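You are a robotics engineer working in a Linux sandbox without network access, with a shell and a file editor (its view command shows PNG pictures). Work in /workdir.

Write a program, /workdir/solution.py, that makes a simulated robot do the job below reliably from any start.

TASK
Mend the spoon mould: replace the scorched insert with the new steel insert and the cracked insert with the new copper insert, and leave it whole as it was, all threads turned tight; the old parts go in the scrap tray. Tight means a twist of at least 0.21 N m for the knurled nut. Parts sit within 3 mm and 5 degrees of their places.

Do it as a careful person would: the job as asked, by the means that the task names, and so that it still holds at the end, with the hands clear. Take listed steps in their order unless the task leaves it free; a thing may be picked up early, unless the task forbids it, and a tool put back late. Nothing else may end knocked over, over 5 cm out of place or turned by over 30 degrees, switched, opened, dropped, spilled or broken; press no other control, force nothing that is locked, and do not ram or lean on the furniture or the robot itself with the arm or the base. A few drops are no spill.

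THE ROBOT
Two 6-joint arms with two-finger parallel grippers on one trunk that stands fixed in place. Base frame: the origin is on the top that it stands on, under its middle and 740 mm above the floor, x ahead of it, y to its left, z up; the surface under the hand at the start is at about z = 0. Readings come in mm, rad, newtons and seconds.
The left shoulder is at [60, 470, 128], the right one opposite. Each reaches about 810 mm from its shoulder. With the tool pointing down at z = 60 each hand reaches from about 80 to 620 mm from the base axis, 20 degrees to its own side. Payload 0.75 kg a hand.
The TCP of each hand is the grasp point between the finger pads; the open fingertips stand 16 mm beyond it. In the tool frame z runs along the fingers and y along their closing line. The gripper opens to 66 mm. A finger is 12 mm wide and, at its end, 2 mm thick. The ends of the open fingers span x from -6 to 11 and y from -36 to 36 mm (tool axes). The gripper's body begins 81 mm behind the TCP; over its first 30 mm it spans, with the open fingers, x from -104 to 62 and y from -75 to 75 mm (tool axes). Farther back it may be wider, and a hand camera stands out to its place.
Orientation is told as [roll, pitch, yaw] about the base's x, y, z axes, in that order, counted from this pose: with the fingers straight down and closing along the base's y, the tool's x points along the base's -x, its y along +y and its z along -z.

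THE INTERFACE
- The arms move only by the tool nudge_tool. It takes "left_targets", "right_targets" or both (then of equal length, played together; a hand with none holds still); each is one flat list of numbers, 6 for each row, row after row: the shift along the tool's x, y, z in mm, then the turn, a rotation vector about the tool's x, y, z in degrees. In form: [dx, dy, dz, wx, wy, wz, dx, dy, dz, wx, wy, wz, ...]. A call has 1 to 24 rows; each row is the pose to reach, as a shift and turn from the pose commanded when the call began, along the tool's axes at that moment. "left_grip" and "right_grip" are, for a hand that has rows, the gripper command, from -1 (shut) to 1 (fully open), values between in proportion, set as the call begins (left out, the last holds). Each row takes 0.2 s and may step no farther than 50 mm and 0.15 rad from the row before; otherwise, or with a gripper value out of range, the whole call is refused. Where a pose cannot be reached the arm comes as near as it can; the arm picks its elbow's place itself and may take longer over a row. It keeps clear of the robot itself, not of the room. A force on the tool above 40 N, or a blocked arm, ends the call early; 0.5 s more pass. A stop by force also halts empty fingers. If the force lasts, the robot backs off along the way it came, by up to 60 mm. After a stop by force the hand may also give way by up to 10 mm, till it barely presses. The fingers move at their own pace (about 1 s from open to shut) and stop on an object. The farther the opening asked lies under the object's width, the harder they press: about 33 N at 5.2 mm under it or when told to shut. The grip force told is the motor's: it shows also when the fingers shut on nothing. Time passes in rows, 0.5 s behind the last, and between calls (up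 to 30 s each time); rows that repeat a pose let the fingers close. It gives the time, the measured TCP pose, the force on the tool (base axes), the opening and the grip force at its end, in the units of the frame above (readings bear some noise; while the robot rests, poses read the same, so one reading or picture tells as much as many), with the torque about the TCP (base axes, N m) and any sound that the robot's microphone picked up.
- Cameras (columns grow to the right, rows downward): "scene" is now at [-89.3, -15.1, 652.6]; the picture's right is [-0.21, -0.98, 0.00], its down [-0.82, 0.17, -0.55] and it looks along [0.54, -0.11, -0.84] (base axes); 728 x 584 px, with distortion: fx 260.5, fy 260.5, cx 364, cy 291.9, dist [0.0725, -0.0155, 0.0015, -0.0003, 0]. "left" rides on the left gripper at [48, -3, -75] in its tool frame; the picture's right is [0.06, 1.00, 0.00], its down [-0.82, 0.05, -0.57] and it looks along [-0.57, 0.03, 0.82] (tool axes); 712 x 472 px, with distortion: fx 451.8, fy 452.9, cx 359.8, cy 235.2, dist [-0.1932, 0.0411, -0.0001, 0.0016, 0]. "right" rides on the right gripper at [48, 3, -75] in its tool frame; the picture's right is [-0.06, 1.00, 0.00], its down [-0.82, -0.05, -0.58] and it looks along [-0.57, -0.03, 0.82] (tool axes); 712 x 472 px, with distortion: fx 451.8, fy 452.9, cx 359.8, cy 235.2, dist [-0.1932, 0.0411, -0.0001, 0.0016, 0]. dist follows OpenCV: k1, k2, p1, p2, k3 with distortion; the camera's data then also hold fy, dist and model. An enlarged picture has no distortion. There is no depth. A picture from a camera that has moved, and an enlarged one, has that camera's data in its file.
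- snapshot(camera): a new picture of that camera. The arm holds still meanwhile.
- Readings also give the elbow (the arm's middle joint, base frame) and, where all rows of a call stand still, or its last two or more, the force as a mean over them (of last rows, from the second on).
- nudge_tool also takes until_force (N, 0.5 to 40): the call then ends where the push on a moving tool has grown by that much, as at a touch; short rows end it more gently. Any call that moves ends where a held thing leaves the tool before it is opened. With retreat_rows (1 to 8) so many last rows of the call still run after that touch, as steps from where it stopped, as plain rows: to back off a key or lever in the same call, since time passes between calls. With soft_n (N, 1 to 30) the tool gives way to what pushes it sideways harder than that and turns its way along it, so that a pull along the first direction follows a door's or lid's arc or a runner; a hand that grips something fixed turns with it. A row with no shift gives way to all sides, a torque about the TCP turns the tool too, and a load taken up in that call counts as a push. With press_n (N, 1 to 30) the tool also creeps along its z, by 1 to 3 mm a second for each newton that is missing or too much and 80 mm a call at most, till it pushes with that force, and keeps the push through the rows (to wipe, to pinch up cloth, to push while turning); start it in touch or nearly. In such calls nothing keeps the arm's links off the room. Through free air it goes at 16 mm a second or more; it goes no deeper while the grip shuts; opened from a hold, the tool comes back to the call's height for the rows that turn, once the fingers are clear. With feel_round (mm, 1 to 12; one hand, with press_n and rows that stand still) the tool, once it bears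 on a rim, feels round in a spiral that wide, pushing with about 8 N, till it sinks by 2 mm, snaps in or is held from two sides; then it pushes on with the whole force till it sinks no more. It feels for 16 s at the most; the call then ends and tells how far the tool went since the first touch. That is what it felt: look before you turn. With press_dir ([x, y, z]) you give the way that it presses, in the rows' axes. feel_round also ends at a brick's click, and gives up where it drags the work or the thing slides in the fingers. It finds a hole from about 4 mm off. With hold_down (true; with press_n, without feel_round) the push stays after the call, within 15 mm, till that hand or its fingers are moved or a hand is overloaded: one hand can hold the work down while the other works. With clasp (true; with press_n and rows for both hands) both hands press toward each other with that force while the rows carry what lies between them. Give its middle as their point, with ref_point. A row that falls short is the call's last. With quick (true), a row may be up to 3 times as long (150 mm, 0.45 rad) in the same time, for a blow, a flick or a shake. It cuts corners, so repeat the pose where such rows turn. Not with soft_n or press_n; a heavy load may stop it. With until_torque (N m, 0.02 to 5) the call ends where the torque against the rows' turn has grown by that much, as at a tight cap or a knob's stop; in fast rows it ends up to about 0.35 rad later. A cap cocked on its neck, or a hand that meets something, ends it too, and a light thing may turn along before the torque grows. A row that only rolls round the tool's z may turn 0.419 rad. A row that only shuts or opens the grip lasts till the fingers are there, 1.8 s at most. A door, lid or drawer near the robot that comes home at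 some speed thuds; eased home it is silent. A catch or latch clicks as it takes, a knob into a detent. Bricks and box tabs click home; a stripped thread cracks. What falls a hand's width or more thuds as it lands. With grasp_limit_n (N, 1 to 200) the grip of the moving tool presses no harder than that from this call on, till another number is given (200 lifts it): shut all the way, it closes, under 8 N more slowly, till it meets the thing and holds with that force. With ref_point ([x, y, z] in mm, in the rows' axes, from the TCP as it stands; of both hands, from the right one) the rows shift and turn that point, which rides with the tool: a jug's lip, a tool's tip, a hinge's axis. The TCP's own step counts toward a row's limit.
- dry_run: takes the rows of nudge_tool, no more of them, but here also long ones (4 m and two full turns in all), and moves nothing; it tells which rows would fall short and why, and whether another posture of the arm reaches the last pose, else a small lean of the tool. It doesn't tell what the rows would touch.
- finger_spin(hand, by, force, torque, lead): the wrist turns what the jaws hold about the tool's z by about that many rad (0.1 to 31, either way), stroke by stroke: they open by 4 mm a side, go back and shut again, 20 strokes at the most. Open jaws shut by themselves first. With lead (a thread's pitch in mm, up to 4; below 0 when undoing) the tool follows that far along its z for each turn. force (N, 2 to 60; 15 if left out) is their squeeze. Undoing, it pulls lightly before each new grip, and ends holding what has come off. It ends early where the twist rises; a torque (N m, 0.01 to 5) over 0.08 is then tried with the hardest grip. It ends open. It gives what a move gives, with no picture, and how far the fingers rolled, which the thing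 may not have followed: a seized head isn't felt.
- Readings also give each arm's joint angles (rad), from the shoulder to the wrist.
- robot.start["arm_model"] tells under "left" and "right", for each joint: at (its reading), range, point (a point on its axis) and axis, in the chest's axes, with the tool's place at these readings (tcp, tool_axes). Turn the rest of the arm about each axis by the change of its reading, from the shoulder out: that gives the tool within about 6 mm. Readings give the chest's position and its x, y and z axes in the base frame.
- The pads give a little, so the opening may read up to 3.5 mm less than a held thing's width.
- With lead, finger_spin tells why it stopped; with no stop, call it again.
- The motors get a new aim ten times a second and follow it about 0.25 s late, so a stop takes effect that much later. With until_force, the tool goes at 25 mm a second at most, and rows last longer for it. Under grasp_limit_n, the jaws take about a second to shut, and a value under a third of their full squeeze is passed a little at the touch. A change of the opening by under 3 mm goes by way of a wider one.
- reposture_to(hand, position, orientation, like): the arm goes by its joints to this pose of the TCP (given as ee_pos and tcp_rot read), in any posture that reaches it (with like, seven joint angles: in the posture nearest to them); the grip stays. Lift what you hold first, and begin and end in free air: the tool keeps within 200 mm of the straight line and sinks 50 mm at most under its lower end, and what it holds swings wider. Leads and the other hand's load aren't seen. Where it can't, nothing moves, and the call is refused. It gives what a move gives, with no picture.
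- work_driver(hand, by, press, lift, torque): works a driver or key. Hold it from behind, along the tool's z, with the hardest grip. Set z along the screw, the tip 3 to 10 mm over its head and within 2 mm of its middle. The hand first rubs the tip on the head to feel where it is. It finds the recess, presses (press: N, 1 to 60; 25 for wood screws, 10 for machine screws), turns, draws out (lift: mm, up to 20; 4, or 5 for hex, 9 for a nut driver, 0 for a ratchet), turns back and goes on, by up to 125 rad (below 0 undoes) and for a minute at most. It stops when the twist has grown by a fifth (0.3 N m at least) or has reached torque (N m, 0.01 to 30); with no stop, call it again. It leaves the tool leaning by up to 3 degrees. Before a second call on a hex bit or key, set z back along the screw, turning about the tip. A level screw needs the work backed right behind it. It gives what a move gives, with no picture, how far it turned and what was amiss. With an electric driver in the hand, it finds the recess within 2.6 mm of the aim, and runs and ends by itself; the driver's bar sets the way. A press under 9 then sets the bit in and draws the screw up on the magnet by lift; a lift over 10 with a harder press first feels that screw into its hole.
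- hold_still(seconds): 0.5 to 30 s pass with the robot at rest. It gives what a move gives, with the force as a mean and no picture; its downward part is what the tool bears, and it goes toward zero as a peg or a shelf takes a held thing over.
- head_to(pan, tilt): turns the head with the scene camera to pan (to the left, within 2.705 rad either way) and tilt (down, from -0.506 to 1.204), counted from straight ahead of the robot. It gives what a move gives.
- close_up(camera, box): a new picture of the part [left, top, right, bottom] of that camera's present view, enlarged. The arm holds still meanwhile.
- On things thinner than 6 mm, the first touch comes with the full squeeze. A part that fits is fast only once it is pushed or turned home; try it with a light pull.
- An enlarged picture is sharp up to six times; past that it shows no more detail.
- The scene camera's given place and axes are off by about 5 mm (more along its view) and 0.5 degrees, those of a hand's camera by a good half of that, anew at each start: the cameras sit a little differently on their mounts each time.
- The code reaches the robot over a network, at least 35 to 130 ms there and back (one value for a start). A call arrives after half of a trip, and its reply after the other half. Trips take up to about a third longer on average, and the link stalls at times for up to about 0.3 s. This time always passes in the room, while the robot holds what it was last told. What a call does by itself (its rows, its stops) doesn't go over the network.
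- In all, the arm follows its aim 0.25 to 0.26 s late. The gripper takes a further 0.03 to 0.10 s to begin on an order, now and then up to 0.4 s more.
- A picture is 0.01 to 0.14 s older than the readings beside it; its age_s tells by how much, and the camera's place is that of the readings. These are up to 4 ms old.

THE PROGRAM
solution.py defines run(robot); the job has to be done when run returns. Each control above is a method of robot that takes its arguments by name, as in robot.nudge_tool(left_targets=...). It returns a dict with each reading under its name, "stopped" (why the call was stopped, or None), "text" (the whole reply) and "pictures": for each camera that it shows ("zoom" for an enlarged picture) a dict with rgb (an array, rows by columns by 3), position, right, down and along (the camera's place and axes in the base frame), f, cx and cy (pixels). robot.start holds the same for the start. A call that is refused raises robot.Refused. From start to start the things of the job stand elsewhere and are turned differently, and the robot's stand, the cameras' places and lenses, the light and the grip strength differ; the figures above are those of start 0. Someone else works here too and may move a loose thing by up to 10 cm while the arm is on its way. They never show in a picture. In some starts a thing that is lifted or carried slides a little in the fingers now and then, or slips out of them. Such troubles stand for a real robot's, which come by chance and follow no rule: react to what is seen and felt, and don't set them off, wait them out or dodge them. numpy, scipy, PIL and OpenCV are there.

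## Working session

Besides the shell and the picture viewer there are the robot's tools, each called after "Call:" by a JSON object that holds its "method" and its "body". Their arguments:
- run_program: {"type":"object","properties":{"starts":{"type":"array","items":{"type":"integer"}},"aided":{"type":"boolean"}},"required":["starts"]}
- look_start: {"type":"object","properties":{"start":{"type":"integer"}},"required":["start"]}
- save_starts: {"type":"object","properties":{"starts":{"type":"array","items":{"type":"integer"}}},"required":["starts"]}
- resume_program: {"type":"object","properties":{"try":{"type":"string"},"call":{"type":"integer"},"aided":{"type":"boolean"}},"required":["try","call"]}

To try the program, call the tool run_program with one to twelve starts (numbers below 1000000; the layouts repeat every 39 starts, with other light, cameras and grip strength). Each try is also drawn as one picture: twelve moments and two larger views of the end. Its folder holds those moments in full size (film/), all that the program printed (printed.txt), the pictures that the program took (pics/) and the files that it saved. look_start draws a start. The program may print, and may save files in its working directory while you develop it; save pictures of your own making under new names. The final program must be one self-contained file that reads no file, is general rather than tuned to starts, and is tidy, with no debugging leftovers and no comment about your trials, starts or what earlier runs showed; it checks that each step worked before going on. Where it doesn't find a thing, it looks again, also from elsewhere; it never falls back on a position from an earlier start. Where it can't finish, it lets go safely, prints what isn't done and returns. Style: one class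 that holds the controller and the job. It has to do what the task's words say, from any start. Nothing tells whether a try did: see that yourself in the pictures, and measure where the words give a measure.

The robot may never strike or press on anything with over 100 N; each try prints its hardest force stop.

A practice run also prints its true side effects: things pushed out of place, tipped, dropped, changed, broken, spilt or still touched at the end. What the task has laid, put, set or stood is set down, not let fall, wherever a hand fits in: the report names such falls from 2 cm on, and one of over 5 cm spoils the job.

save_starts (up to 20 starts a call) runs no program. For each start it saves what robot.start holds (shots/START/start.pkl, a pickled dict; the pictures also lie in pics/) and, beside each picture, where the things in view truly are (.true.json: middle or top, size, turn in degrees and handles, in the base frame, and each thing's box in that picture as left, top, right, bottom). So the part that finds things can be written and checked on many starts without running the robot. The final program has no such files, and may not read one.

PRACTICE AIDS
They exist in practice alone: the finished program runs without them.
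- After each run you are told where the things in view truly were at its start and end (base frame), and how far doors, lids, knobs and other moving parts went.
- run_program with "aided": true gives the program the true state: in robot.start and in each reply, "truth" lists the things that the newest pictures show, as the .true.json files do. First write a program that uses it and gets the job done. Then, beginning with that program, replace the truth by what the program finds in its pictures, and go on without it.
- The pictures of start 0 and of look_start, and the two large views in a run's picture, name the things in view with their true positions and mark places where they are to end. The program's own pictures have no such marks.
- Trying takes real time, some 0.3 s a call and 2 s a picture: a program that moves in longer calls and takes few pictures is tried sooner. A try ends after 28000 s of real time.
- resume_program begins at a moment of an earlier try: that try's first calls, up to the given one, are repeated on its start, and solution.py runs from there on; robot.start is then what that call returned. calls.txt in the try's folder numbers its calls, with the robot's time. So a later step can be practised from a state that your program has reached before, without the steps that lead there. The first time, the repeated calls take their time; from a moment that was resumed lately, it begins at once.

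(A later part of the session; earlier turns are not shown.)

Call:
{"method": "run_program", "body": {"starts": [4,7,8,17,19,6,11,12,13,14,15,16], "aided": true}}

```text
start 4: the program ran to its end; ended at 1345 s after 1088 calls; force stops 0; side effects: none; picture: runs/025_start4/film.png
truly, at the start (base frame, mm): mould bolster middle [308.0, -42.0, 45.0], turned -97.0 degrees; steel insert middle [346.0, 193.0, 17.0], turned -174.0 degrees; copper insert middle [148.0, -83.0, 15.0], turned -23.0 degrees; retainer frame middle [308.0, -42.0, 43.0], turned -97.0 degrees; sprue plate middle [308.0, -42.0, 63.0], turned -97.0 degrees; knurled nut middle [320.0, 59.0, 75.0], turned -97.0 degrees; knurled nut middle [295.0, -144.0, 75.0], turned -97.0 degrees; mould scrap top [249.0, -326.0, 10.0], turned -97.0 degrees; service board middle [278.0, -92.0, 3.0], turned -97.0 degrees; blue t-shirt middle [331.0, -651.0, 22.0], its own corners (two of the hem, then the upper outer ends) [[490.0, -760.0, 40.0], [221.0, -751.0, 34.0], [174.0, -628.0, 20.0], [469.0, -605.0, 36.0]], the middle of its top edge [296.0, -526.0, 44.0], 23% lying open; laundry basket middle [335.0, -650.0, 25.0], turned -90.0 degrees; scrap tray middle [249.0, -326.0, 21.0], turned -97.0 degrees; mould leaflet middle [546.0, -217.0, 133.0], turned -94.0 degrees; red spoon case middle [367.0, 400.0, 10.0], turned 178.0 degrees; yellow spoon case middle [488.0, 360.0, 10.0], turned -174.0 degrees
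truly, at the end (base frame, mm): mould bolster middle [308.0, -41.0, 45.0], turned -97.0 degrees; retainer frame middle [309.0, -41.0, 43.0], turned -97.0 degrees; sprue plate middle [309.0, -40.0, 63.0], turned -97.0 degrees; knurled nut middle [321.0, 60.0, 75.0], turned -34.0 degrees; knurled nut middle [296.0, -142.0, 75.0], turned -133.0 degrees; scorched insert middle [219.0, -323.0, 21.0], turned -97.0 degrees; cracked insert middle [280.0, -331.0, 21.0], turned -97.0 degrees; mould scrap top [250.0, -324.0, 10.0], turned -97.0 degrees; red spoon case middle [367.0, 400.0, 10.0], turned 178.0 degrees; scrap tray middle [250.0, -324.0, 21.0], turned -97.0 degrees; yellow spoon case middle [488.0, 360.0, 10.0], turned -174.0 degrees; blue t-shirt middle [331.0, -651.0, 22.0], its own corners (two of the hem, then the upper outer ends) [[490.0, -760.0, 40.0], [221.0, -751.0, 34.0], [174.0, -628.0, 20.0], [469.0, -605.0, 36.0]], the middle of its top edge [296.0, -526.0, 44.0], 23% lying open; laundry basket middle [335.0, -650.0, 25.0], turned -90.0 degrees; mould leaflet middle [546.0, -217.0, 133.0], turned -94.0 degrees; green spoon case middle [627.0, 460.0, 10.0], turned 172.0 degrees; service board middle [278.0, -91.0, 3.0], turned -97.0 degrees
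The mould is mended.
calls 1088 clock 1343.8 real 2558

start 7: the program ran to its end; ended at 1296 s after 1040 calls; force stops 0; side effects: none; picture: runs/025_start7/film.png
truly, at the start (base frame, mm): mould bolster middle [254.0, -105.0, 45.0], turned -98.0 degrees; steel insert middle [385.0, 19.0, 17.0], turned -18.0 degrees; copper insert middle [368.0, -64.0, 17.0], turned 93.0 degrees; retainer frame middle [254.0, -105.0, 43.0], turned -98.0 degrees; sprue plate middle [254.0, -105.0, 63.0], turned -98.0 degrees; knurled nut middle [268.0, -3.0, 75.0], turned -98.0 degrees; knurled nut middle [241.0, -206.0, 75.0], turned -98.0 degrees; mould scrap top [261.0, -362.0, 10.0], turned -97.0 degrees; red spoon case middle [367.0, 400.0, 10.0], turned 178.0 degrees; yellow spoon case middle [488.0, 360.0, 10.0], turned -174.0 degrees; scrap tray middle [261.0, -362.0, 21.0], turned -97.0 degrees; blue t-shirt middle [331.0, -651.0, 22.0], its own corners (two of the hem, then the upper outer ends) [[490.0, -760.0, 40.0], [221.0, -751.0, 34.0], [174.0, -628.0, 20.0], [469.0, -605.0, 36.0]], the middle of its top edge [296.0, -526.0, 44.0], 23% lying open; laundry basket middle [335.0, -650.0, 25.0], turned -90.0 degrees; green spoon case middle [627.0, 460.0, 10.0], turned 172.0 degrees; service board middle [288.0, -129.0, 3.0], turned -97.0 degrees
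truly, at the end (base frame, mm): mould bolster middle [255.0, -103.0, 45.0], turned -98.0 degrees; steel insert middle [262.0, -60.0, 39.0], turned -98.0 degrees; retainer frame middle [255.0, -102.0, 43.0], turned -98.0 degrees; sprue plate middle [255.0, -102.0, 63.0], turned -98.0 degrees; knurled nut middle [269.0, -2.0, 75.0], turned -14.0 degrees; knurled nut middle [241.0, -204.0, 75.0], turned -111.0 degrees; scorched insert middle [228.0, -352.0, 21.0], turned -97.0 degrees; cracked insert middle [294.0, -358.0, 21.0], turned -97.0 degrees; mould scrap top [262.0, -360.0, 10.0], turned -97.0 degrees; scrap tray middle [262.0, -360.0, 21.0], turned -97.0 degrees; red spoon case middle [367.0, 400.0, 10.0], turned 178.0 degrees; yellow spoon case middle [488.0, 360.0, 10.0], turned -174.0 degrees; blue t-shirt middle [331.0, -651.0, 22.0], its own corners (two of the hem, then the upper outer ends) [[490.0, -760.0, 40.0], [221.0, -751.0, 34.0], [174.0, -628.0, 20.0], [469.0, -605.0, 36.0]], the middle of its top edge [296.0, -526.0, 44.0], 23% lying open; laundry basket middle [335.0, -650.0, 25.0], turned -90.0 degrees; service board middle [289.0, -127.0, 3.0], turned -97.0 degrees; green spoon case middle [627.0, 460.0, 10.0], turned 172.0 degrees
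While running the left nut down: the right arm was stopped in row 1 (right hand): the held thing left the tool; the commanded pose is now the measured one.
While running the left nut down: the right arm was stopped in row 1 (right hand): the held thing left the tool; the commanded pose is now the measured one.
The mould is mended.
calls 1040 clock 1294.5 real 2429

start 8: the program ran to its end; ended at 1182 s after 877 calls; force stops 0; side effects: none; picture: runs/025_start8/film.png
truly, at the start (base frame, mm): mould bolster middle [309.0, -76.0, 45.0], turned -77.0 degrees; steel insert middle [292.0, 218.0, 15.0], turned 68.0 degrees; copper insert middle [162.0, -60.0, 11.0], turned -4.0 degrees; retainer frame middle [309.0, -76.0, 43.0], turned -77.0 degrees; sprue plate middle [309.0, -76.0, 63.0], turned -77.0 degrees; knurled nut middle [286.0, 24.0, 75.0], turned -77.0 degrees; knurled nut middle [331.0, -175.0, 75.0], turned -77.0 degrees; mould scrap top [324.0, -315.0, 10.0], turned 69.0 degrees; service board middle [307.0, -114.0, 3.0], turned -89.0 degrees; scrap tray middle [324.0, -315.0, 21.0], turned 69.0 degrees; mould leaflet middle [555.0, -128.0, 133.0], turned -89.0 degrees; red spoon case middle [367.0, 350.0, 10.0], turned 178.0 degrees; yellow spoon case middle [488.0, 310.0, 10.0], turned -174.0 degrees
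truly, at the end (base frame, mm): mould bolster middle [308.0, -76.0, 45.0], turned -77.0 degrees; retainer frame middle [307.0, -76.0, 43.0], turned -77.0 degrees; sprue plate middle [307.0, -77.0, 63.0], turned -77.0 degrees; knurled nut middle [286.0, 23.0, 75.0], turned 30.0 degrees; knurled nut middle [330.0, -176.0, 75.0], turned -78.0 degrees; scorched insert middle [294.0, -302.0, 21.0], turned -112.0 degrees; cracked insert middle [352.0, -325.0, 21.0], turned -111.0 degrees; mould scrap top [324.0, -315.0, 10.0], turned 69.0 degrees; scrap tray middle [324.0, -315.0, 21.0], turned 69.0 degrees; red spoon case middle [367.0, 350.0, 10.0], turned 178.0 degrees; yellow spoon case middle [488.0, 310.0, 10.0], turned -174.0 degrees; blue t-shirt middle [331.0, -700.0, 22.0], its own corners (two of the hem, then the upper outer ends) [[491.0, -810.0, 40.0], [221.0, -801.0, 34.0], [174.0, -678.0, 20.0], [469.0, -654.0, 36.0]], the middle of its top edge [297.0, -576.0, 44.0], 23% lying open; laundry basket middle [335.0, -700.0, 25.0], turned -90.0 degrees; service board middle [307.0, -114.0, 3.0], turned -89.0 degrees; green spoon case middle [627.0, 410.0, 10.0], turned 172.0 degrees; mould leaflet middle [555.0, -128.0, 133.0], turned -89.0 degrees
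While tightening the left nut: the left nut is not tight.
The mould is mended.
calls 877 clock 1181.0 real 2183

start 17: the program ran to its end; ended at 1358 s after 958 calls; force stops 0; side effects: none; picture: runs/025_start17/film.png
truly, at the start (base frame, mm): mould bolster middle [264.0, -51.0, 45.0], turned -75.0 degrees; steel insert middle [279.0, 121.0, 17.0], turned -171.0 degrees; copper insert middle [373.0, 216.0, 16.0], turned 138.0 degrees; retainer frame middle [264.0, -51.0, 43.0], turned -75.0 degrees; sprue plate middle [264.0, -51.0, 63.0], turned -75.0 degrees; knurled nut middle [237.0, 47.0, 75.0], turned -75.0 degrees; knurled nut middle [291.0, -150.0, 75.0], turned -75.0 degrees; mould scrap top [273.0, -302.0, 10.0], turned -89.0 degrees; service board middle [268.0, -67.0, 3.0], turned -89.0 degrees; mould leaflet middle [492.0, -79.0, 133.0], turned -88.0 degrees; blue t-shirt middle [331.0, -651.0, 22.0], its own corners (two of the hem, then the upper outer ends) [[490.0, -760.0, 40.0], [221.0, -751.0, 34.0], [174.0, -628.0, 20.0], [469.0, -605.0, 36.0]], the middle of its top edge [296.0, -526.0, 44.0], 23% lying open; laundry basket middle [335.0, -650.0, 25.0], turned -90.0 degrees; scrap tray middle [273.0, -302.0, 21.0], turned -89.0 degrees; red spoon case middle [367.0, 400.0, 10.0], turned 178.0 degrees; yellow spoon case middle [488.0, 360.0, 10.0], turned -174.0 degrees
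truly, at the end (base frame, mm): mould bolster middle [264.0, -50.0, 45.0], turned -75.0 degrees; retainer frame middle [264.0, -51.0, 43.0], turned -75.0 degrees; sprue plate middle [264.0, -50.0, 63.0], turned -75.0 degrees; knurled nut middle [237.0, 48.0, 75.0], turned 24.0 degrees; knurled nut middle [291.0, -149.0, 75.0], turned -132.0 degrees; scorched insert middle [240.0, -301.0, 21.0], turned -89.0 degrees; cracked insert middle [304.0, -301.0, 21.0], turned -89.0 degrees; mould scrap top [273.0, -301.0, 10.0], turned -89.0 degrees; red spoon case middle [367.0, 400.0, 10.0], turned 178.0 degrees; scrap tray middle [273.0, -301.0, 21.0], turned -89.0 degrees; yellow spoon case middle [488.0, 360.0, 10.0], turned -174.0 degrees; blue t-shirt middle [331.0, -651.0, 22.0], its own corners (two of the hem, then the upper outer ends) [[490.0, -760.0, 40.0], [221.0, -751.0, 34.0], [174.0, -628.0, 20.0], [469.0, -605.0, 36.0]], the middle of its top edge [296.0, -526.0, 44.0], 23% lying open; laundry basket middle [335.0, -650.0, 25.0], turned -90.0 degrees; green spoon case middle [627.0, 460.0, 10.0], turned 172.0 degrees; mould leaflet middle [494.0, -81.0, 133.0], turned -89.0 degrees; service board middle [268.0, -66.0, 3.0], turned -89.0 degrees
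The mould is mended.
calls 958 clock 1358.0 real 2371

start 19: the program ran to its end; ended at 1214 s after 975 calls; force stops 0; side effects: none; picture: runs/025_start19/film.png
truly, at the start (base frame, mm): mould bolster middle [306.0, -72.0, 45.0], turned -97.0 degrees; steel insert middle [128.0, -156.0, 11.0], turned -6.0 degrees; copper insert middle [408.0, 150.0, 17.0], turned -147.0 degrees; retainer frame middle [306.0, -72.0, 43.0], turned -97.0 degrees; sprue plate middle [306.0, -72.0, 63.0], turned -97.0 degrees; knurled nut middle [319.0, 29.0, 75.0], turned -97.0 degrees; knurled nut middle [292.0, -173.0, 75.0], turned -97.0 degrees; mould scrap top [304.0, -348.0, 10.0], turned -90.0 degrees; service board middle [306.0, -113.0, 3.0], turned -90.0 degrees; scrap tray middle [304.0, -348.0, 21.0], turned -90.0 degrees; mould leaflet middle [537.0, -144.0, 133.0], turned -86.0 degrees; red spoon case middle [367.0, 350.0, 10.0], turned 178.0 degrees; yellow spoon case middle [488.0, 310.0, 10.0], turned -174.0 degrees
truly, at the end (base frame, mm): mould bolster middle [307.0, -71.0, 45.0], turned -98.0 degrees; retainer frame middle [307.0, -71.0, 43.0], turned -97.0 degrees; sprue plate middle [307.0, -71.0, 63.0], turned -98.0 degrees; knurled nut middle [320.0, 30.0, 75.0], turned -6.0 degrees; knurled nut middle [293.0, -172.0, 75.0], turned 7.0 degrees; scorched insert middle [271.0, -352.0, 21.0], turned -90.0 degrees; cracked insert middle [336.0, -352.0, 21.0], turned -90.0 degrees; mould scrap top [305.0, -347.0, 10.0], turned -91.0 degrees; scrap tray middle [305.0, -347.0, 21.0], turned -91.0 degrees; red spoon case middle [367.0, 350.0, 10.0], turned 178.0 degrees; yellow spoon case middle [488.0, 310.0, 10.0], turned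 -174.0 degrees; blue t-shirt middle [331.0, -700.0, 22.0], its own corners (two of the hem, then the upper outer ends) [[491.0, -810.0, 40.0], [221.0, -801.0, 34.0], [174.0, -678.0, 20.0], [469.0, -654.0, 36.0]], the middle of its top edge [297.0, -576.0, 44.0], 23% lying open; laundry basket middle [335.0, -700.0, 25.0], turned -90.0 degrees; green spoon case middle [627.0, 410.0, 10.0], turned 172.0 degrees; service board middle [307.0, -112.0, 3.0], turned -91.0 degrees; mould leaflet middle [537.0, -144.0, 133.0], turned -86.0 degrees
The mould is mended.
calls 975 clock 1212.4 real 2334

start 6: the program ran to its end; ended at 1211 s after 992 calls; force stops 0; side effects: none; picture: runs/025_start6/film.png
truly, at the start (base frame, mm): mould bolster middle [267.0, -149.0, 45.0], turned -90.0 degrees; steel insert middle [295.0, 53.0, 17.0], turned 159.0 degrees; copper insert middle [344.0, 149.0, 17.0], turned 114.0 degrees; retainer frame middle [267.0, -149.0, 43.0], turned -90.0 degrees; sprue plate middle [267.0, -149.0, 63.0], turned -90.0 degrees; knurled nut middle [267.0, -47.0, 75.0], turned -90.0 degrees; knurled nut middle [268.0, -251.0, 75.0], turned -90.0 degrees; mould scrap top [306.0, -376.0, 10.0], turned -89.0 degrees; scrap tray middle [306.0, -376.0, 21.0], turned -89.0 degrees; red spoon case middle [367.0, 350.0, 10.0], turned 178.0 degrees; mould leaflet middle [550.0, -245.0, 133.0], turned -82.0 degrees; yellow spoon case middle [488.0, 310.0, 10.0], turned -174.0 degrees; green spoon case middle [627.0, 410.0, 10.0], turned 172.0 degrees; blue t-shirt middle [331.0, -700.0, 22.0], its own corners (two of the hem, then the upper outer ends) [[491.0, -810.0, 40.0], [221.0, -801.0, 34.0], [174.0, -678.0, 20.0], [469.0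, -654.0, 36.0]], the middle of its top edge [297.0, -576.0, 44.0], 23% lying open; laundry basket middle [335.0, -700.0, 25.0], turned -90.0 degrees; service board middle [303.0, -141.0, 3.0], turned -89.0 degrees
truly, at the end (base frame, mm): mould bolster middle [268.0, -148.0, 45.0], turned -90.0 degrees; steel insert middle [268.0, -104.0, 39.0], turned -90.0 degrees; copper insert middle [268.0, -190.0, 39.0], turned -90.0 degrees; retainer frame middle [268.0, -148.0, 43.0], turned -90.0 degrees; sprue plate middle [269.0, -147.0, 63.0], turned -90.0 degrees; knurled nut middle [268.0, -46.0, 75.0], turned 72.0 degrees; knurled nut middle [269.0, -250.0, 75.0], turned -101.0 degrees; scorched insert middle [274.0, -376.0, 21.0], turned -90.0 degrees; cracked insert middle [339.0, -374.0, 21.0], turned -90.0 degrees; mould scrap top [308.0, -375.0, 10.0], turned -89.0 degrees; scrap tray middle [308.0, -375.0, 21.0], turned -89.0 degrees; red spoon case middle [367.0, 350.0, 10.0], turned 178.0 degrees; yellow spoon case middle [488.0, 310.0, 10.0], turned -174.0 degrees; blue t-shirt middle [331.0, -700.0, 22.0], its own corners (two of the hem, then the upper outer ends) [[491.0, -810.0, 40.0], [221.0, -801.0, 34.0], [174.0, -678.0, 20.0], [469.0, -654.0, 36.0]], the middle of its top edge [297.0, -576.0, 44.0], 23% lying open; mould leaflet middle [550.0, -245.0, 133.0], turned -82.0 degrees; laundry basket middle [335.0, -700.0, 25.0], turned -90.0 degrees
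The mould is mended.
calls 992 clock 1209.3 real 2202

start 11: the program ran to its end; ended at 1236 s after 1016 calls; force stops 0; side effects: none; picture: runs/025_start11/film.png
truly, at the start (base frame, mm): mould bolster middle [305.0, -133.0, 45.0], turned -100.0 degrees; steel insert middle [222.0, 111.0, 17.0], turned 24.0 degrees; copper insert middle [198.0, 9.0, 16.0], turned 145.0 degrees; retainer frame middle [305.0, -133.0, 43.0], turned -100.0 degrees; sprue plate middle [305.0, -133.0, 63.0], turned -100.0 degrees; knurled nut middle [322.0, -33.0, 75.0], turned -100.0 degrees; knurled nut middle [287.0, -234.0, 75.0], turned -100.0 degrees; mould scrap top [283.0, -351.0, 10.0], turned -93.0 degrees; red spoon case middle [367.0, 350.0, 10.0], turned 178.0 degrees; yellow spoon case middle [488.0, 310.0, 10.0], turned -174.0 degrees; green spoon case middle [627.0, 410.0, 10.0], turned 172.0 degrees; scrap tray middle [283.0, -351.0, 21.0], turned -93.0 degrees; mould leaflet middle [540.0, -216.0, 133.0], turned -93.0 degrees; blue t-shirt middle [331.0, -700.0, 22.0], its own corners (two of the hem, then the upper outer ends) [[491.0, -810.0, 40.0], [221.0, -801.0, 34.0], [174.0, -678.0, 20.0], [469.0, -654.0, 36.0]], the middle of its top edge [297.0, -576.0, 44.0], 23% lying open; laundry basket middle [335.0, -700.0, 25.0], turned -90.0 degrees
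truly, at the end (base frame, mm): mould bolster middle [306.0, -132.0, 45.0], turned -100.0 degrees; steel insert middle [314.0, -89.0, 39.0], turned -100.0 degrees; copper insert middle [298.0, -175.0, 39.0], turned -100.0 degrees; retainer frame middle [306.0, -132.0, 43.0], turned -100.0 degrees; sprue plate middle [306.0, -132.0, 63.0], turned -100.0 degrees; knurled nut middle [323.0, -32.0, 75.0], turned -126.0 degrees; knurled nut middle [288.0, -233.0, 75.0], turned -127.0 degrees; scorched insert middle [251.0, -349.0, 21.0], turned -93.0 degrees; cracked insert middle [317.0, -353.0, 21.0], turned -93.0 degrees; mould scrap top [284.0, -350.0, 10.0], turned -93.0 degrees; scrap tray middle [284.0, -350.0, 21.0], turned -93.0 degrees; red spoon case middle [367.0, 350.0, 10.0], turned 178.0 degrees; yellow spoon case middle [488.0, 310.0, 10.0], turned -174.0 degrees; blue t-shirt middle [331.0, -700.0, 22.0], its own corners (two of the hem, then the upper outer ends) [[491.0, -810.0, 40.0], [221.0, -801.0, 34.0], [174.0, -678.0, 20.0], [469.0, -654.0, 36.0]], the middle of its top edge [297.0, -576.0, 44.0], 23% lying open; laundry basket middle [335.0, -700.0, 25.0], turned -90.0 degrees; mould leaflet middle [540.0, -216.0, 133.0], turned -93.0 degrees
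The mould is mended.
calls 1016 clock 1234.5 real 2366

start 12: the program ran to its end; ended at 1589 s after 1454 calls; force stops 0; side effects: none; picture: runs/025_start12/film.png
truly, at the start (base frame, mm): mould bolster middle [300.0, -60.0, 45.0], turned -92.0 degrees; steel insert middle [223.0, 126.0, 16.0], turned -175.0 degrees; copper insert middle [349.0, 147.0, 17.0], turned -173.0 degrees; retainer frame middle [300.0, -60.0, 43.0], turned -92.0 degrees; sprue plate middle [300.0, -60.0, 63.0], turned -92.0 degrees; knurled nut middle [304.0, 42.0, 75.0], turned -92.0 degrees; knurled nut middle [296.0, -162.0, 75.0], turned -92.0 degrees; mould scrap top [283.0, -336.0, 10.0], turned -96.0 degrees; service board middle [308.0, -103.0, 3.0], turned -96.0 degrees; scrap tray middle [283.0, -336.0, 21.0], turned -96.0 degrees; mould leaflet middle [553.0, -171.0, 133.0], turned -90.0 degrees; yellow spoon case middle [488.0, 310.0, 10.0], turned -174.0 degrees; red spoon case middle [367.0, 350.0, 10.0], turned 178.0 degrees
truly, at the end (base frame, mm): mould bolster middle [301.0, -59.0, 45.0], turned -92.0 degrees; retainer frame middle [302.0, -59.0, 43.0], turned -92.0 degrees; sprue plate middle [302.0, -58.0, 63.0], turned -92.0 degrees; knurled nut middle [306.0, 43.0, 75.0], turned 33.0 degrees; knurled nut middle [297.0, -161.0, 75.0], turned -123.0 degrees; scorched insert middle [249.0, -338.0, 21.0], turned -96.0 degrees; cracked insert middle [314.0, -342.0, 21.0], turned -95.0 degrees; mould scrap top [284.0, -335.0, 10.0], turned -96.0 degrees; scrap tray middle [284.0, -335.0, 21.0], turned -96.0 degrees; red spoon case middle [367.0, 350.0, 10.0], turned 178.0 degrees; yellow spoon case middle [488.0, 310.0, 10.0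], turned -174.0 degrees; blue t-shirt middle [331.0, -701.0, 22.0], its own corners (two of the hem, then the upper outer ends) [[490.0, -810.0, 40.0], [221.0, -801.0, 34.0], [174.0, -678.0, 20.0], [469.0, -655.0, 36.0]], the middle of its top edge [296.0, -576.0, 44.0], 23% lying open; laundry basket middle [335.0, -700.0, 25.0], turned -90.0 degrees; mould leaflet middle [553.0, -171.0, 133.0], turned -90.0 degrees; green spoon case middle [627.0, 410.0, 10.0], turned 172.0 degrees; service board middle [309.0, -102.0, 3.0], turned -96.0 degrees
While fitting the retainer frame: the retainer frame does not go into its seat.
The mould is mended.
calls 1454 clock 1587.5 real 2825

start 13: the program ran to its end; ended at 541 s after 357 calls; force stops 0; side effects: mould cover is still touched; picture: runs/025_start13/film.png
truly, at the start (base frame, mm): mould bolster middle [296.0, -105.0, 45.0], turned -96.0 degrees; steel insert middle [217.0, 154.0, 17.0], turned 104.0 degrees; copper insert middle [396.0, 104.0, 17.0], turned 58.0 degrees; retainer frame middle [296.0, -105.0, 43.0], turned -96.0 degrees; sprue plate middle [296.0, -105.0, 63.0], turned -96.0 degrees; knurled nut middle [306.0, -3.0, 75.0], turned -96.0 degrees; knurled nut middle [285.0, -206.0, 75.0], turned -96.0 degrees; mould scrap top [304.0, -354.0, 10.0], turned -91.0 degrees; scrap tray middle [304.0, -354.0, 21.0], turned -91.0 degrees; red spoon case middle [367.0, 350.0, 10.0], turned 178.0 degrees; yellow spoon case middle [488.0, 310.0, 10.0], turned -174.0 degrees; service board middle [309.0, -119.0, 3.0], turned -91.0 degrees; blue t-shirt middle [331.0, -700.0, 22.0], its own corners (two of the hem, then the upper outer ends) [[491.0, -810.0, 40.0], [221.0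, -801.0, 34.0], [174.0, -678.0, 20.0], [469.0, -654.0, 36.0]], the middle of its top edge [297.0, -576.0, 44.0], 23% lying open; laundry basket middle [335.0, -700.0, 25.0], turned -90.0 degrees; mould leaflet middle [555.0, -109.0, 133.0], turned -88.0 degrees; green spoon case middle [627.0, 410.0, 10.0], turned 172.0 degrees
truly, at the end (base frame, mm): mould bolster middle [296.0, -105.0, 45.0], turned -96.0 degrees; steel insert middle [216.0, 154.0, 17.0], turned 103.0 degrees; copper insert middle [396.0, 104.0, 17.0], turned 58.0 degrees; retainer frame middle [227.0, -93.0, 25.0], turned -91.0 degrees; sprue plate middle [173.0, -99.0, 13.0], turned -90.0 degrees; knurled nut middle [259.0, 69.0, 15.0], turned -137.0 degrees; knurled nut middle [172.0, -283.0, 9.0], turned 26.0 degrees; scorched insert middle [300.0, -62.0, 39.0], turned -96.0 degrees; cracked insert middle [291.0, -147.0, 39.0], turned -96.0 degrees; service board middle [309.0, -119.0, 3.0], turned -91.0 degrees; red spoon case middle [367.0, 350.0, 10.0], turned 178.0 degrees; scrap tray middle [304.0, -354.0, 21.0], turned -91.0 degrees; yellow spoon case middle [488.0, 310.0, 10.0], turned -174.0 degrees; mould leaflet middle [555.0, -109.0, 133.0], turned -88.0 degrees; green spoon case middle [627.0, 410.0, 10.0], turned 172.0 degrees
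While taking off the retainer frame: the right arm was stopped in row 8 (right hand): the held thing left the tool; the commanded pose is now the measured one.
While taking off the retainer frame: the right hand has met something.
While taking off the retainer frame: the right hand has met something.
While taking off the retainer frame: the right hand has met something.
While taking off the retainer frame: the right hand has met something.
While taking off the retainer frame: the right hand has met something.
FAILED ValueError("'letting go' is not in list")
calls 357 clock 540.7 real 1196

start 14: the program ran to its end; ended at 1093 s after 820 calls; force stops 0; side effects: none; picture: runs/025_start14/film.png
truly, at the start (base frame, mm): mould bolster middle [318.0, -108.0, 45.0], turned -87.0 degrees; steel insert middle [195.0, -28.0, 16.0], turned 162.0 degrees; copper insert middle [183.0, 108.0, 15.0], turned 149.0 degrees; retainer frame middle [318.0, -108.0, 43.0], turned -87.0 degrees; sprue plate middle [318.0, -108.0, 63.0], turned -87.0 degrees; knurled nut middle [314.0, -6.0, 75.0], turned -87.0 degrees; knurled nut middle [323.0, -210.0, 75.0], turned -87.0 degrees; mould scrap top [326.0, -392.0, 10.0], turned -87.0 degrees; service board middle [314.0, -157.0, 3.0], turned -87.0 degrees; scrap tray middle [326.0, -392.0, 21.0], turned -87.0 degrees; mould leaflet middle [552.0, -117.0, 133.0], turned -88.0 degrees; red spoon case middle [367.0, 350.0, 10.0], turned 178.0 degrees; yellow spoon case middle [488.0, 310.0, 10.0], turned -174.0 degrees
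truly, at the end (base frame, mm): mould bolster middle [319.0, -107.0, 45.0], turned -88.0 degrees; copper insert middle [321.0, -150.0, 39.0], turned -88.0 degrees; retainer frame middle [319.0, -107.0, 43.0], turned -88.0 degrees; sprue plate middle [319.0, -107.0, 63.0], turned -88.0 degrees; knurled nut middle [314.0, -5.0, 75.0], turned 74.0 degrees; knurled nut middle [323.0, -209.0, 75.0], turned -160.0 degrees; scorched insert middle [295.0, -393.0, 21.0], turned -87.0 degrees; cracked insert middle [359.0, -390.0, 21.0], turned -87.0 degrees; mould scrap top [326.0, -391.0, 10.0], turned -87.0 degrees; scrap tray middle [326.0, -391.0, 21.0], turned -87.0 degrees; red spoon case middle [367.0, 350.0, 10.0], turned 178.0 degrees; yellow spoon case middle [488.0, 310.0, 10.0], turned -174.0 degrees; blue t-shirt middle [331.0, -700.0, 22.0], its own corners (two of the hem, then the upper outer ends) [[491.0, -810.0, 40.0], [221.0, -801.0, 34.0], [174.0, -678.0, 20.0], [469.0, -654.0, 36.0]], the middle of its top edge [297.0, -576.0, 44.0], 23% lying open; laundry basket middle [335.0, -700.0, 25.0], turned -90.0 degrees; service board middle [314.0, -157.0, 3.0], turned -87.0 degrees; green spoon case middle [627.0, 410.0, 10.0], turned 172.0 degrees
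The mould is mended.
calls 820 clock 1091.9 real 2051

start 15: the program ran to its end; ended at 886 s after 702 calls; force stops 0; side effects: mould insert1 is still touched; picture: runs/025_start15/film.png
truly, at the start (base frame, mm): mould bolster middle [324.0, -131.0, 45.0], turned -96.0 degrees; steel insert middle [298.0, 160.0, 16.0], turned -117.0 degrees; copper insert middle [393.0, 118.0, 17.0], turned -20.0 degrees; retainer frame middle [324.0, -130.0, 43.0], turned -96.0 degrees; sprue plate middle [324.0, -130.0, 63.0], turned -96.0 degrees; knurled nut middle [335.0, -29.0, 75.0], turned -96.0 degrees; knurled nut middle [314.0, -232.0, 75.0], turned -96.0 degrees; mould scrap top [302.0, -398.0, 10.0], turned -91.0 degrees; scrap tray middle [302.0, -398.0, 21.0], turned -91.0 degrees; red spoon case middle [367.0, 350.0, 10.0], turned 178.0 degrees; service board middle [307.0, -163.0, 3.0], turned -91.0 degrees; yellow spoon case middle [488.0, 310.0, 10.0], turned -174.0 degrees; mould leaflet middle [558.0, -199.0, 133.0], turned -89.0 degrees; green spoon case middle [627.0, 410.0, 10.0], turned 172.0 degrees
truly, at the end (base frame, mm): mould bolster middle [324.0, -130.0, 46.0], turned -96.0 degrees; steel insert middle [271.0, -20.0, 32.0], turned -129.0 degrees; copper insert middle [320.0, -170.0, 52.0], turned -95.0 degrees; retainer frame middle [63.0, -200.0, 8.0], turned -75.0 degrees; sprue plate middle [164.0, -101.0, 13.0], turned -90.0 degrees; knurled nut middle [257.0, 38.0, 15.0], turned 25.0 degrees; knurled nut middle [244.0, -284.0, 15.0], turned -105.0 degrees; scorched insert middle [268.0, -395.0, 21.0], turned -91.0 degrees; cracked insert middle [333.0, -397.0, 21.0], turned -91.0 degrees; mould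 scrap top [302.0, -398.0, 10.0], turned -91.0 degrees; service board middle [307.0, -163.0, 3.0], turned -91.0 degrees; mould leaflet middle [558.0, -199.0, 133.0], turned -89.0 degrees; red spoon case middle [367.0, 350.0, 10.0], turned 178.0 degrees; scrap tray middle [302.0, -398.0, 21.0], turned -91.0 degrees; yellow spoon case middle [488.0, 310.0, 10.0], turned -174.0 degrees; green spoon case middle [627.0, 410.0, 10.0], turned 172.0 degrees
While fitting the steel insert: the right arm was stopped in row 24 (right hand): the held thing left the tool; the commanded pose is now the measured one.
While scrapping the cracked insert: the cracked insert is not where it was.
While fitting the copper insert: the mould is not where it was.
While fitting the copper insert: the mould is not where it was.
While fitting the copper insert: the mould is not where it was.
While fitting the copper insert: the mould is not where it was.
While fitting the copper insert: the mould is not where it was.
While fitting the copper insert: the mould is not where it was.
FAILED ValueError("'letting go' is not in list")
calls 702 clock 885.4 real 1696

start 16: the program ran to its end; ended at 1307 s after 1039 calls; force stops 0; side effects: none; picture: runs/025_start16/film.png
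truly, at the start (base frame, mm): mould bolster middle [286.0, -79.0, 45.0], turned -91.0 degrees; steel insert middle [124.0, -15.0, 11.0], turned -31.0 degrees; copper insert middle [347.0, 135.0, 17.0], turned 77.0 degrees; retainer frame middle [286.0, -79.0, 43.0], turned -91.0 degrees; sprue plate middle [286.0, -79.0, 63.0], turned -91.0 degrees; knurled nut middle [289.0, 23.0, 75.0], turned -91.0 degrees; knurled nut middle [283.0, -181.0, 75.0], turned -91.0 degrees; mould scrap top [319.0, -359.0, 10.0], turned -86.0 degrees; scrap tray middle [319.0, -359.0, 21.0], turned -86.0 degrees; service board middle [301.0, -125.0, 3.0], turned -86.0 degrees; mould leaflet middle [557.0, -183.0, 133.0], turned -90.0 degrees; yellow spoon case middle [488.0, 310.0, 10.0], turned -174.0 degrees; red spoon case middle [367.0, 350.0, 10.0], turned 178.0 degrees
truly, at the end (base frame, mm): mould bolster middle [286.0, -78.0, 45.0], turned -92.0 degrees; retainer frame middle [286.0, -78.0, 43.0], turned -91.0 degrees; sprue plate middle [286.0, -79.0, 63.0], turned -91.0 degrees; knurled nut middle [288.0, 24.0, 75.0], turned 7.0 degrees; knurled nut middle [283.0, -180.0, 75.0], turned -140.0 degrees; scorched insert middle [286.0, -364.0, 21.0], turned -86.0 degrees; cracked insert middle [350.0, -358.0, 21.0], turned -85.0 degrees; mould scrap top [319.0, -358.0, 10.0], turned -86.0 degrees; scrap tray middle [319.0, -358.0, 21.0], turned -86.0 degrees; red spoon case middle [367.0, 350.0, 10.0], turned 178.0 degrees; yellow spoon case middle [488.0, 310.0, 10.0], turned -174.0 degrees; blue t-shirt middle [331.0, -701.0, 22.0], its own corners (two of the hem, then the upper outer ends) [[490.0, -810.0, 40.0], [221.0, -801.0, 34.0], [174.0, -678.0, 20.0], [469.0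, -655.0, 36.0]], the middle of its top edge [296.0, -576.0, 44.0], 23% lying open; laundry basket middle [335.0, -700.0, 25.0], turned -90.0 degrees; service board middle [301.0, -124.0, 3.0], turned -86.0 degrees; mould leaflet middle [557.0, -183.0, 133.0], turned -90.0 degrees; green spoon case middle [627.0, 410.0, 10.0], turned 172.0 degrees
While taking off the retainer frame: the right arm was stopped in row 19 (right hand): the held thing left the tool; the commanded pose is now the measured one.
While fitting the copper insert: the left arm was stopped in row 10 (left hand): the held thing left the tool; the commanded pose is now the measured one.
While fitting the right nut: the right nut is not where it was.
The mould is mended.
calls 1039 clock 1305.8 real 2435
```

```bash
cd /workdir; for s in 13 15; do echo == $s; n=$(grep -n "left the tool" runs/025_start$s/log.txt | head -1 | cut -d: -f1); sed -n "$((n-2)),$((n+26))p" runs/025_start$s/log.txt | grep -v "RECOVER\|settle" | cut -c1-190; done
```

```text
== 13
 238   371 p44  feel True plan [  5.5  11.   16.5  22.1  27.6  33.1  38.6  44.1  49.6  55.2  60.7  66.2] got [  5.8  11.6  17.2  22.4  28.7  33.   38.5  43.5  49.1  54.6  60.3  66.9] F [-12 
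 238   371 p44  lift True 15 103.6 [-0.8  0.  69.5] sag [  0.  -33.4  -6.9  -0.7  -1.4  -1. ]
 239   371 p44 STOPPED stopped in row 8 (right hand): the held thing left the tool; the commanded pose is now the measured one
 239   373 p44 PRINT While taking off the retainer frame: the right arm was stopped in row 8 (right hand): the held thing left the tool; the commanded pose is now the measured one.
 244   382 p44  travel right [ 300. -440.  220.] miss [-0.4 -0.6 -0.8]
 245   382 p45 MOVED retainer frame [295.0, -105.0, 43.0] -96.0 -> [224.0, -95.0, 24.0] -91.0 tilt 155
 246   382 p46  find_mould ['0.72'] [-0.8 -0.4  0. ] [ 0.   0.   0.1]
 251   382 p51   recognise 51 0.48 [-1.9 -3.7 33.7] [ 6.4  3.   2.1]
 251   382 p51   recognise 51 0.60 [ -2.  -69.9  12.9] [ -25.1    2.  -174.2]
 251   382 p51   recognise 51 0.48 [-2.9  2.  26. ] [ -8.1   2.2 178.6]
 251   382 p51   recognise 51 0.40 [-2.2 -8.8 36.7] [-16.5   6.4 176.3]
 251   382 p51   recognise 51 0.36 [-31.   -0.5  29.4] [ -7.2   4.1 177.3]
 251   382 p51   recognise 51 0.36 [ -4.8 -93.4  47.7] [  -6.4    0.8 -173.6]
 251   382 p51   recognise 51 0.43 [ -0.6 -11.2  44.8] [  -4.5   -0.2 -179.8]
 251   382 p51   recognise 51 0.37 [ 19.4 -14.5  52.9] [-25.3   1.4 179.3]
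 251   382 p51   recognise 51 0.42 [  2.7 -29.6  72.2] [-16.7   1.2 179.3]
 251   382 p51   recognise 51 0.41 [-11.  -33.5  76.7] [   0.9   -2.  -178.5]
 252   382 p52   recognise 52 0.48 [-2.9  2.1 26. ] [ -8.1   2.3 178.6]
 253   382 p53   recognise 53 0.47 [-2.3 -5.4 36.1] [ 6.   3.8  2.6]
 254   382 p54   recognise 54 0.61 [ -2.  -69.   12.3] [ -27.     2.2 -174.2]
 255   382 p55   recognise 55 0.55 [-2.8 -3.5 34.4] [-0.1  1.6  1.3]
 255   382 p55   recognise 55 0.61 [ -2.2 -71.4  16.1] [ -24.5    0.9 -173.6]
 255   382 p55   recognise 55 0.52 [-2.9 -1.8 35.9] [ -27.2   -2.6 -178.1]
 255   382 p55   recognise 55 0.48 [ -3.6 -83.2  40.9] [ -24.1   -9.2 -168.9]
 255   382 p55   recognise 55 0.49 [ -2.2 -16.5  54.3] [ -18.9    0.  -179.8]
 255   382 p55   recognise 55 0.40 [-13.7 -90.5  54.3] [ -24.     3.2 -174.7]
 255   382 p55   recognise 55 0.38 [ -15.9 -109.6   74.5] [  -1.     1.3 -173.7]
 255   382 p55   recognise 55 0.39 [ -5.7 -98.1  72.9] [ -25.   -11.2 -168. ]
== 15
 331   476 p58  lift True 7 19.47499074090991 [ 0.1 -0.1 16.7] sag [  1.  -41.7 -10.7  -2.5  -6.7   5.7]
 332   476 p59  grip ['0.75'] [ 0.2 -0.1  0.7] [ 0.4 -0.2 -0. ] w 33.6 at [-182.8 -194.6   12.1] [  0.1   0.3 -99.7] TRUE [-187.  -191.6   11. ] yaw -99 tilt 0
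 333   476 p59 STOPPED stopped in row 24 (right hand): the held thing left the tool; the commanded pose is now the measured one
 333   482 p59 PRINT While fitting the steel insert: the right arm was stopped in row 24 (right hand): the held thing left the tool; the commanded pose is now the measured one.
 338   490 p59  travel right [ 300. -440.  220.] miss [ 0.9 -0.2 -7.2]
 340   490 p61  find_mould ['0.84'] [-1.3 -2.3  0. ] [ 0.   0.   0.1]
 347   490 p68   recognise 68 0.42 [-101.4  -56.8   -1.4] [ -4.9  -3.2 142.2]
 347   490 p68   recognise 68 0.37 [-44.3  -6.2  10.4] [ 3.4 -0.4 -0.3]
 347   490 p68   recognise 68 0.42 [ 52.2 -43.2  32.5] [-12.7   5.7   3.6]
 347   490 p68   recognise 68 0.52 [ 41.8 -25.8  26.3] [-32.6   0.5 179.8]
 347   490 p68   recognise 68 0.56 [-43.6 -12.3  27.7] [12.  -1.5 -0.8]
 347   490 p68   recognise 68 0.61 [-43.7 -31.9  52.9] [ -6.1   0.6 179.6]
 347   490 p68   recognise 68 0.42 [ 42.6 -54.2  56. ] [ 12.2   8.9   5.4]
 347   490 p68   recognise 68 0.52 [ 35.4 -34.5  68. ] [-5.1 -9.9 -7.2]
 347   490 p68   recognise 68 0.55 [ 35.6 -30.1  76.7] [11.6 -0.6 -0.1]
 347   490 p68   recognise 68 0.57 [-47.5 -50.1  82.8] [  -7.9   -0.7 -179.6]
 347   490 p68   recognise 68 0.64 [ 33.7 -54.2  95.6] [-8.  -2.6 -1.4]
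 348   490 p69   recognise 69 0.59 [-45.9 -50.7  92.1] [32.5 -3.  -1.7]
 349   490 p70   recognise 70 0.60 [-43.3 -26.6  53.3] [-32.4   1.3 179.1]
 350   490 p71   recognise 71 0.62 [ 33.7 -54.6  95.8] [-8.7 -2.7 -1.6]
 351   490 p72   recognise 72 0.40 [-451.9  108.7   -2.4] [ -3.1  -5.7 -75.5]
 351   490 p72   recognise 72 0.44 [-479.6  -14.1   -2.7] [ -2.1  -2.7 -84.4]
 351   490 p72   recognise 72 0.60 [-41.3  -3.3  24.2] [24.  -0.8 -0.3]
 351   490 p72   recognise 72 0.50 [  57.5 -278.1   33.9] [ -6.7 -11.9  19.8]
 351   490 p72   recognise 72 0.55 [ 115.4 -255.3   24.6] [ -6.8 -12.8  19.8]
 351   490 p72   recognise 72 0.54 [  54.5 -284.6   56.3] [  12.    12.  -160.2]
 351   490 p72   recognise 72 0.64 [ 107.5 -264.8   58. ] [-11.9 -13.2  19.3]
 351   490 p72   recognise 72 0.73 [ 35.4 -36.6  71. ] [-6.7 -0.3 -0.2]
```

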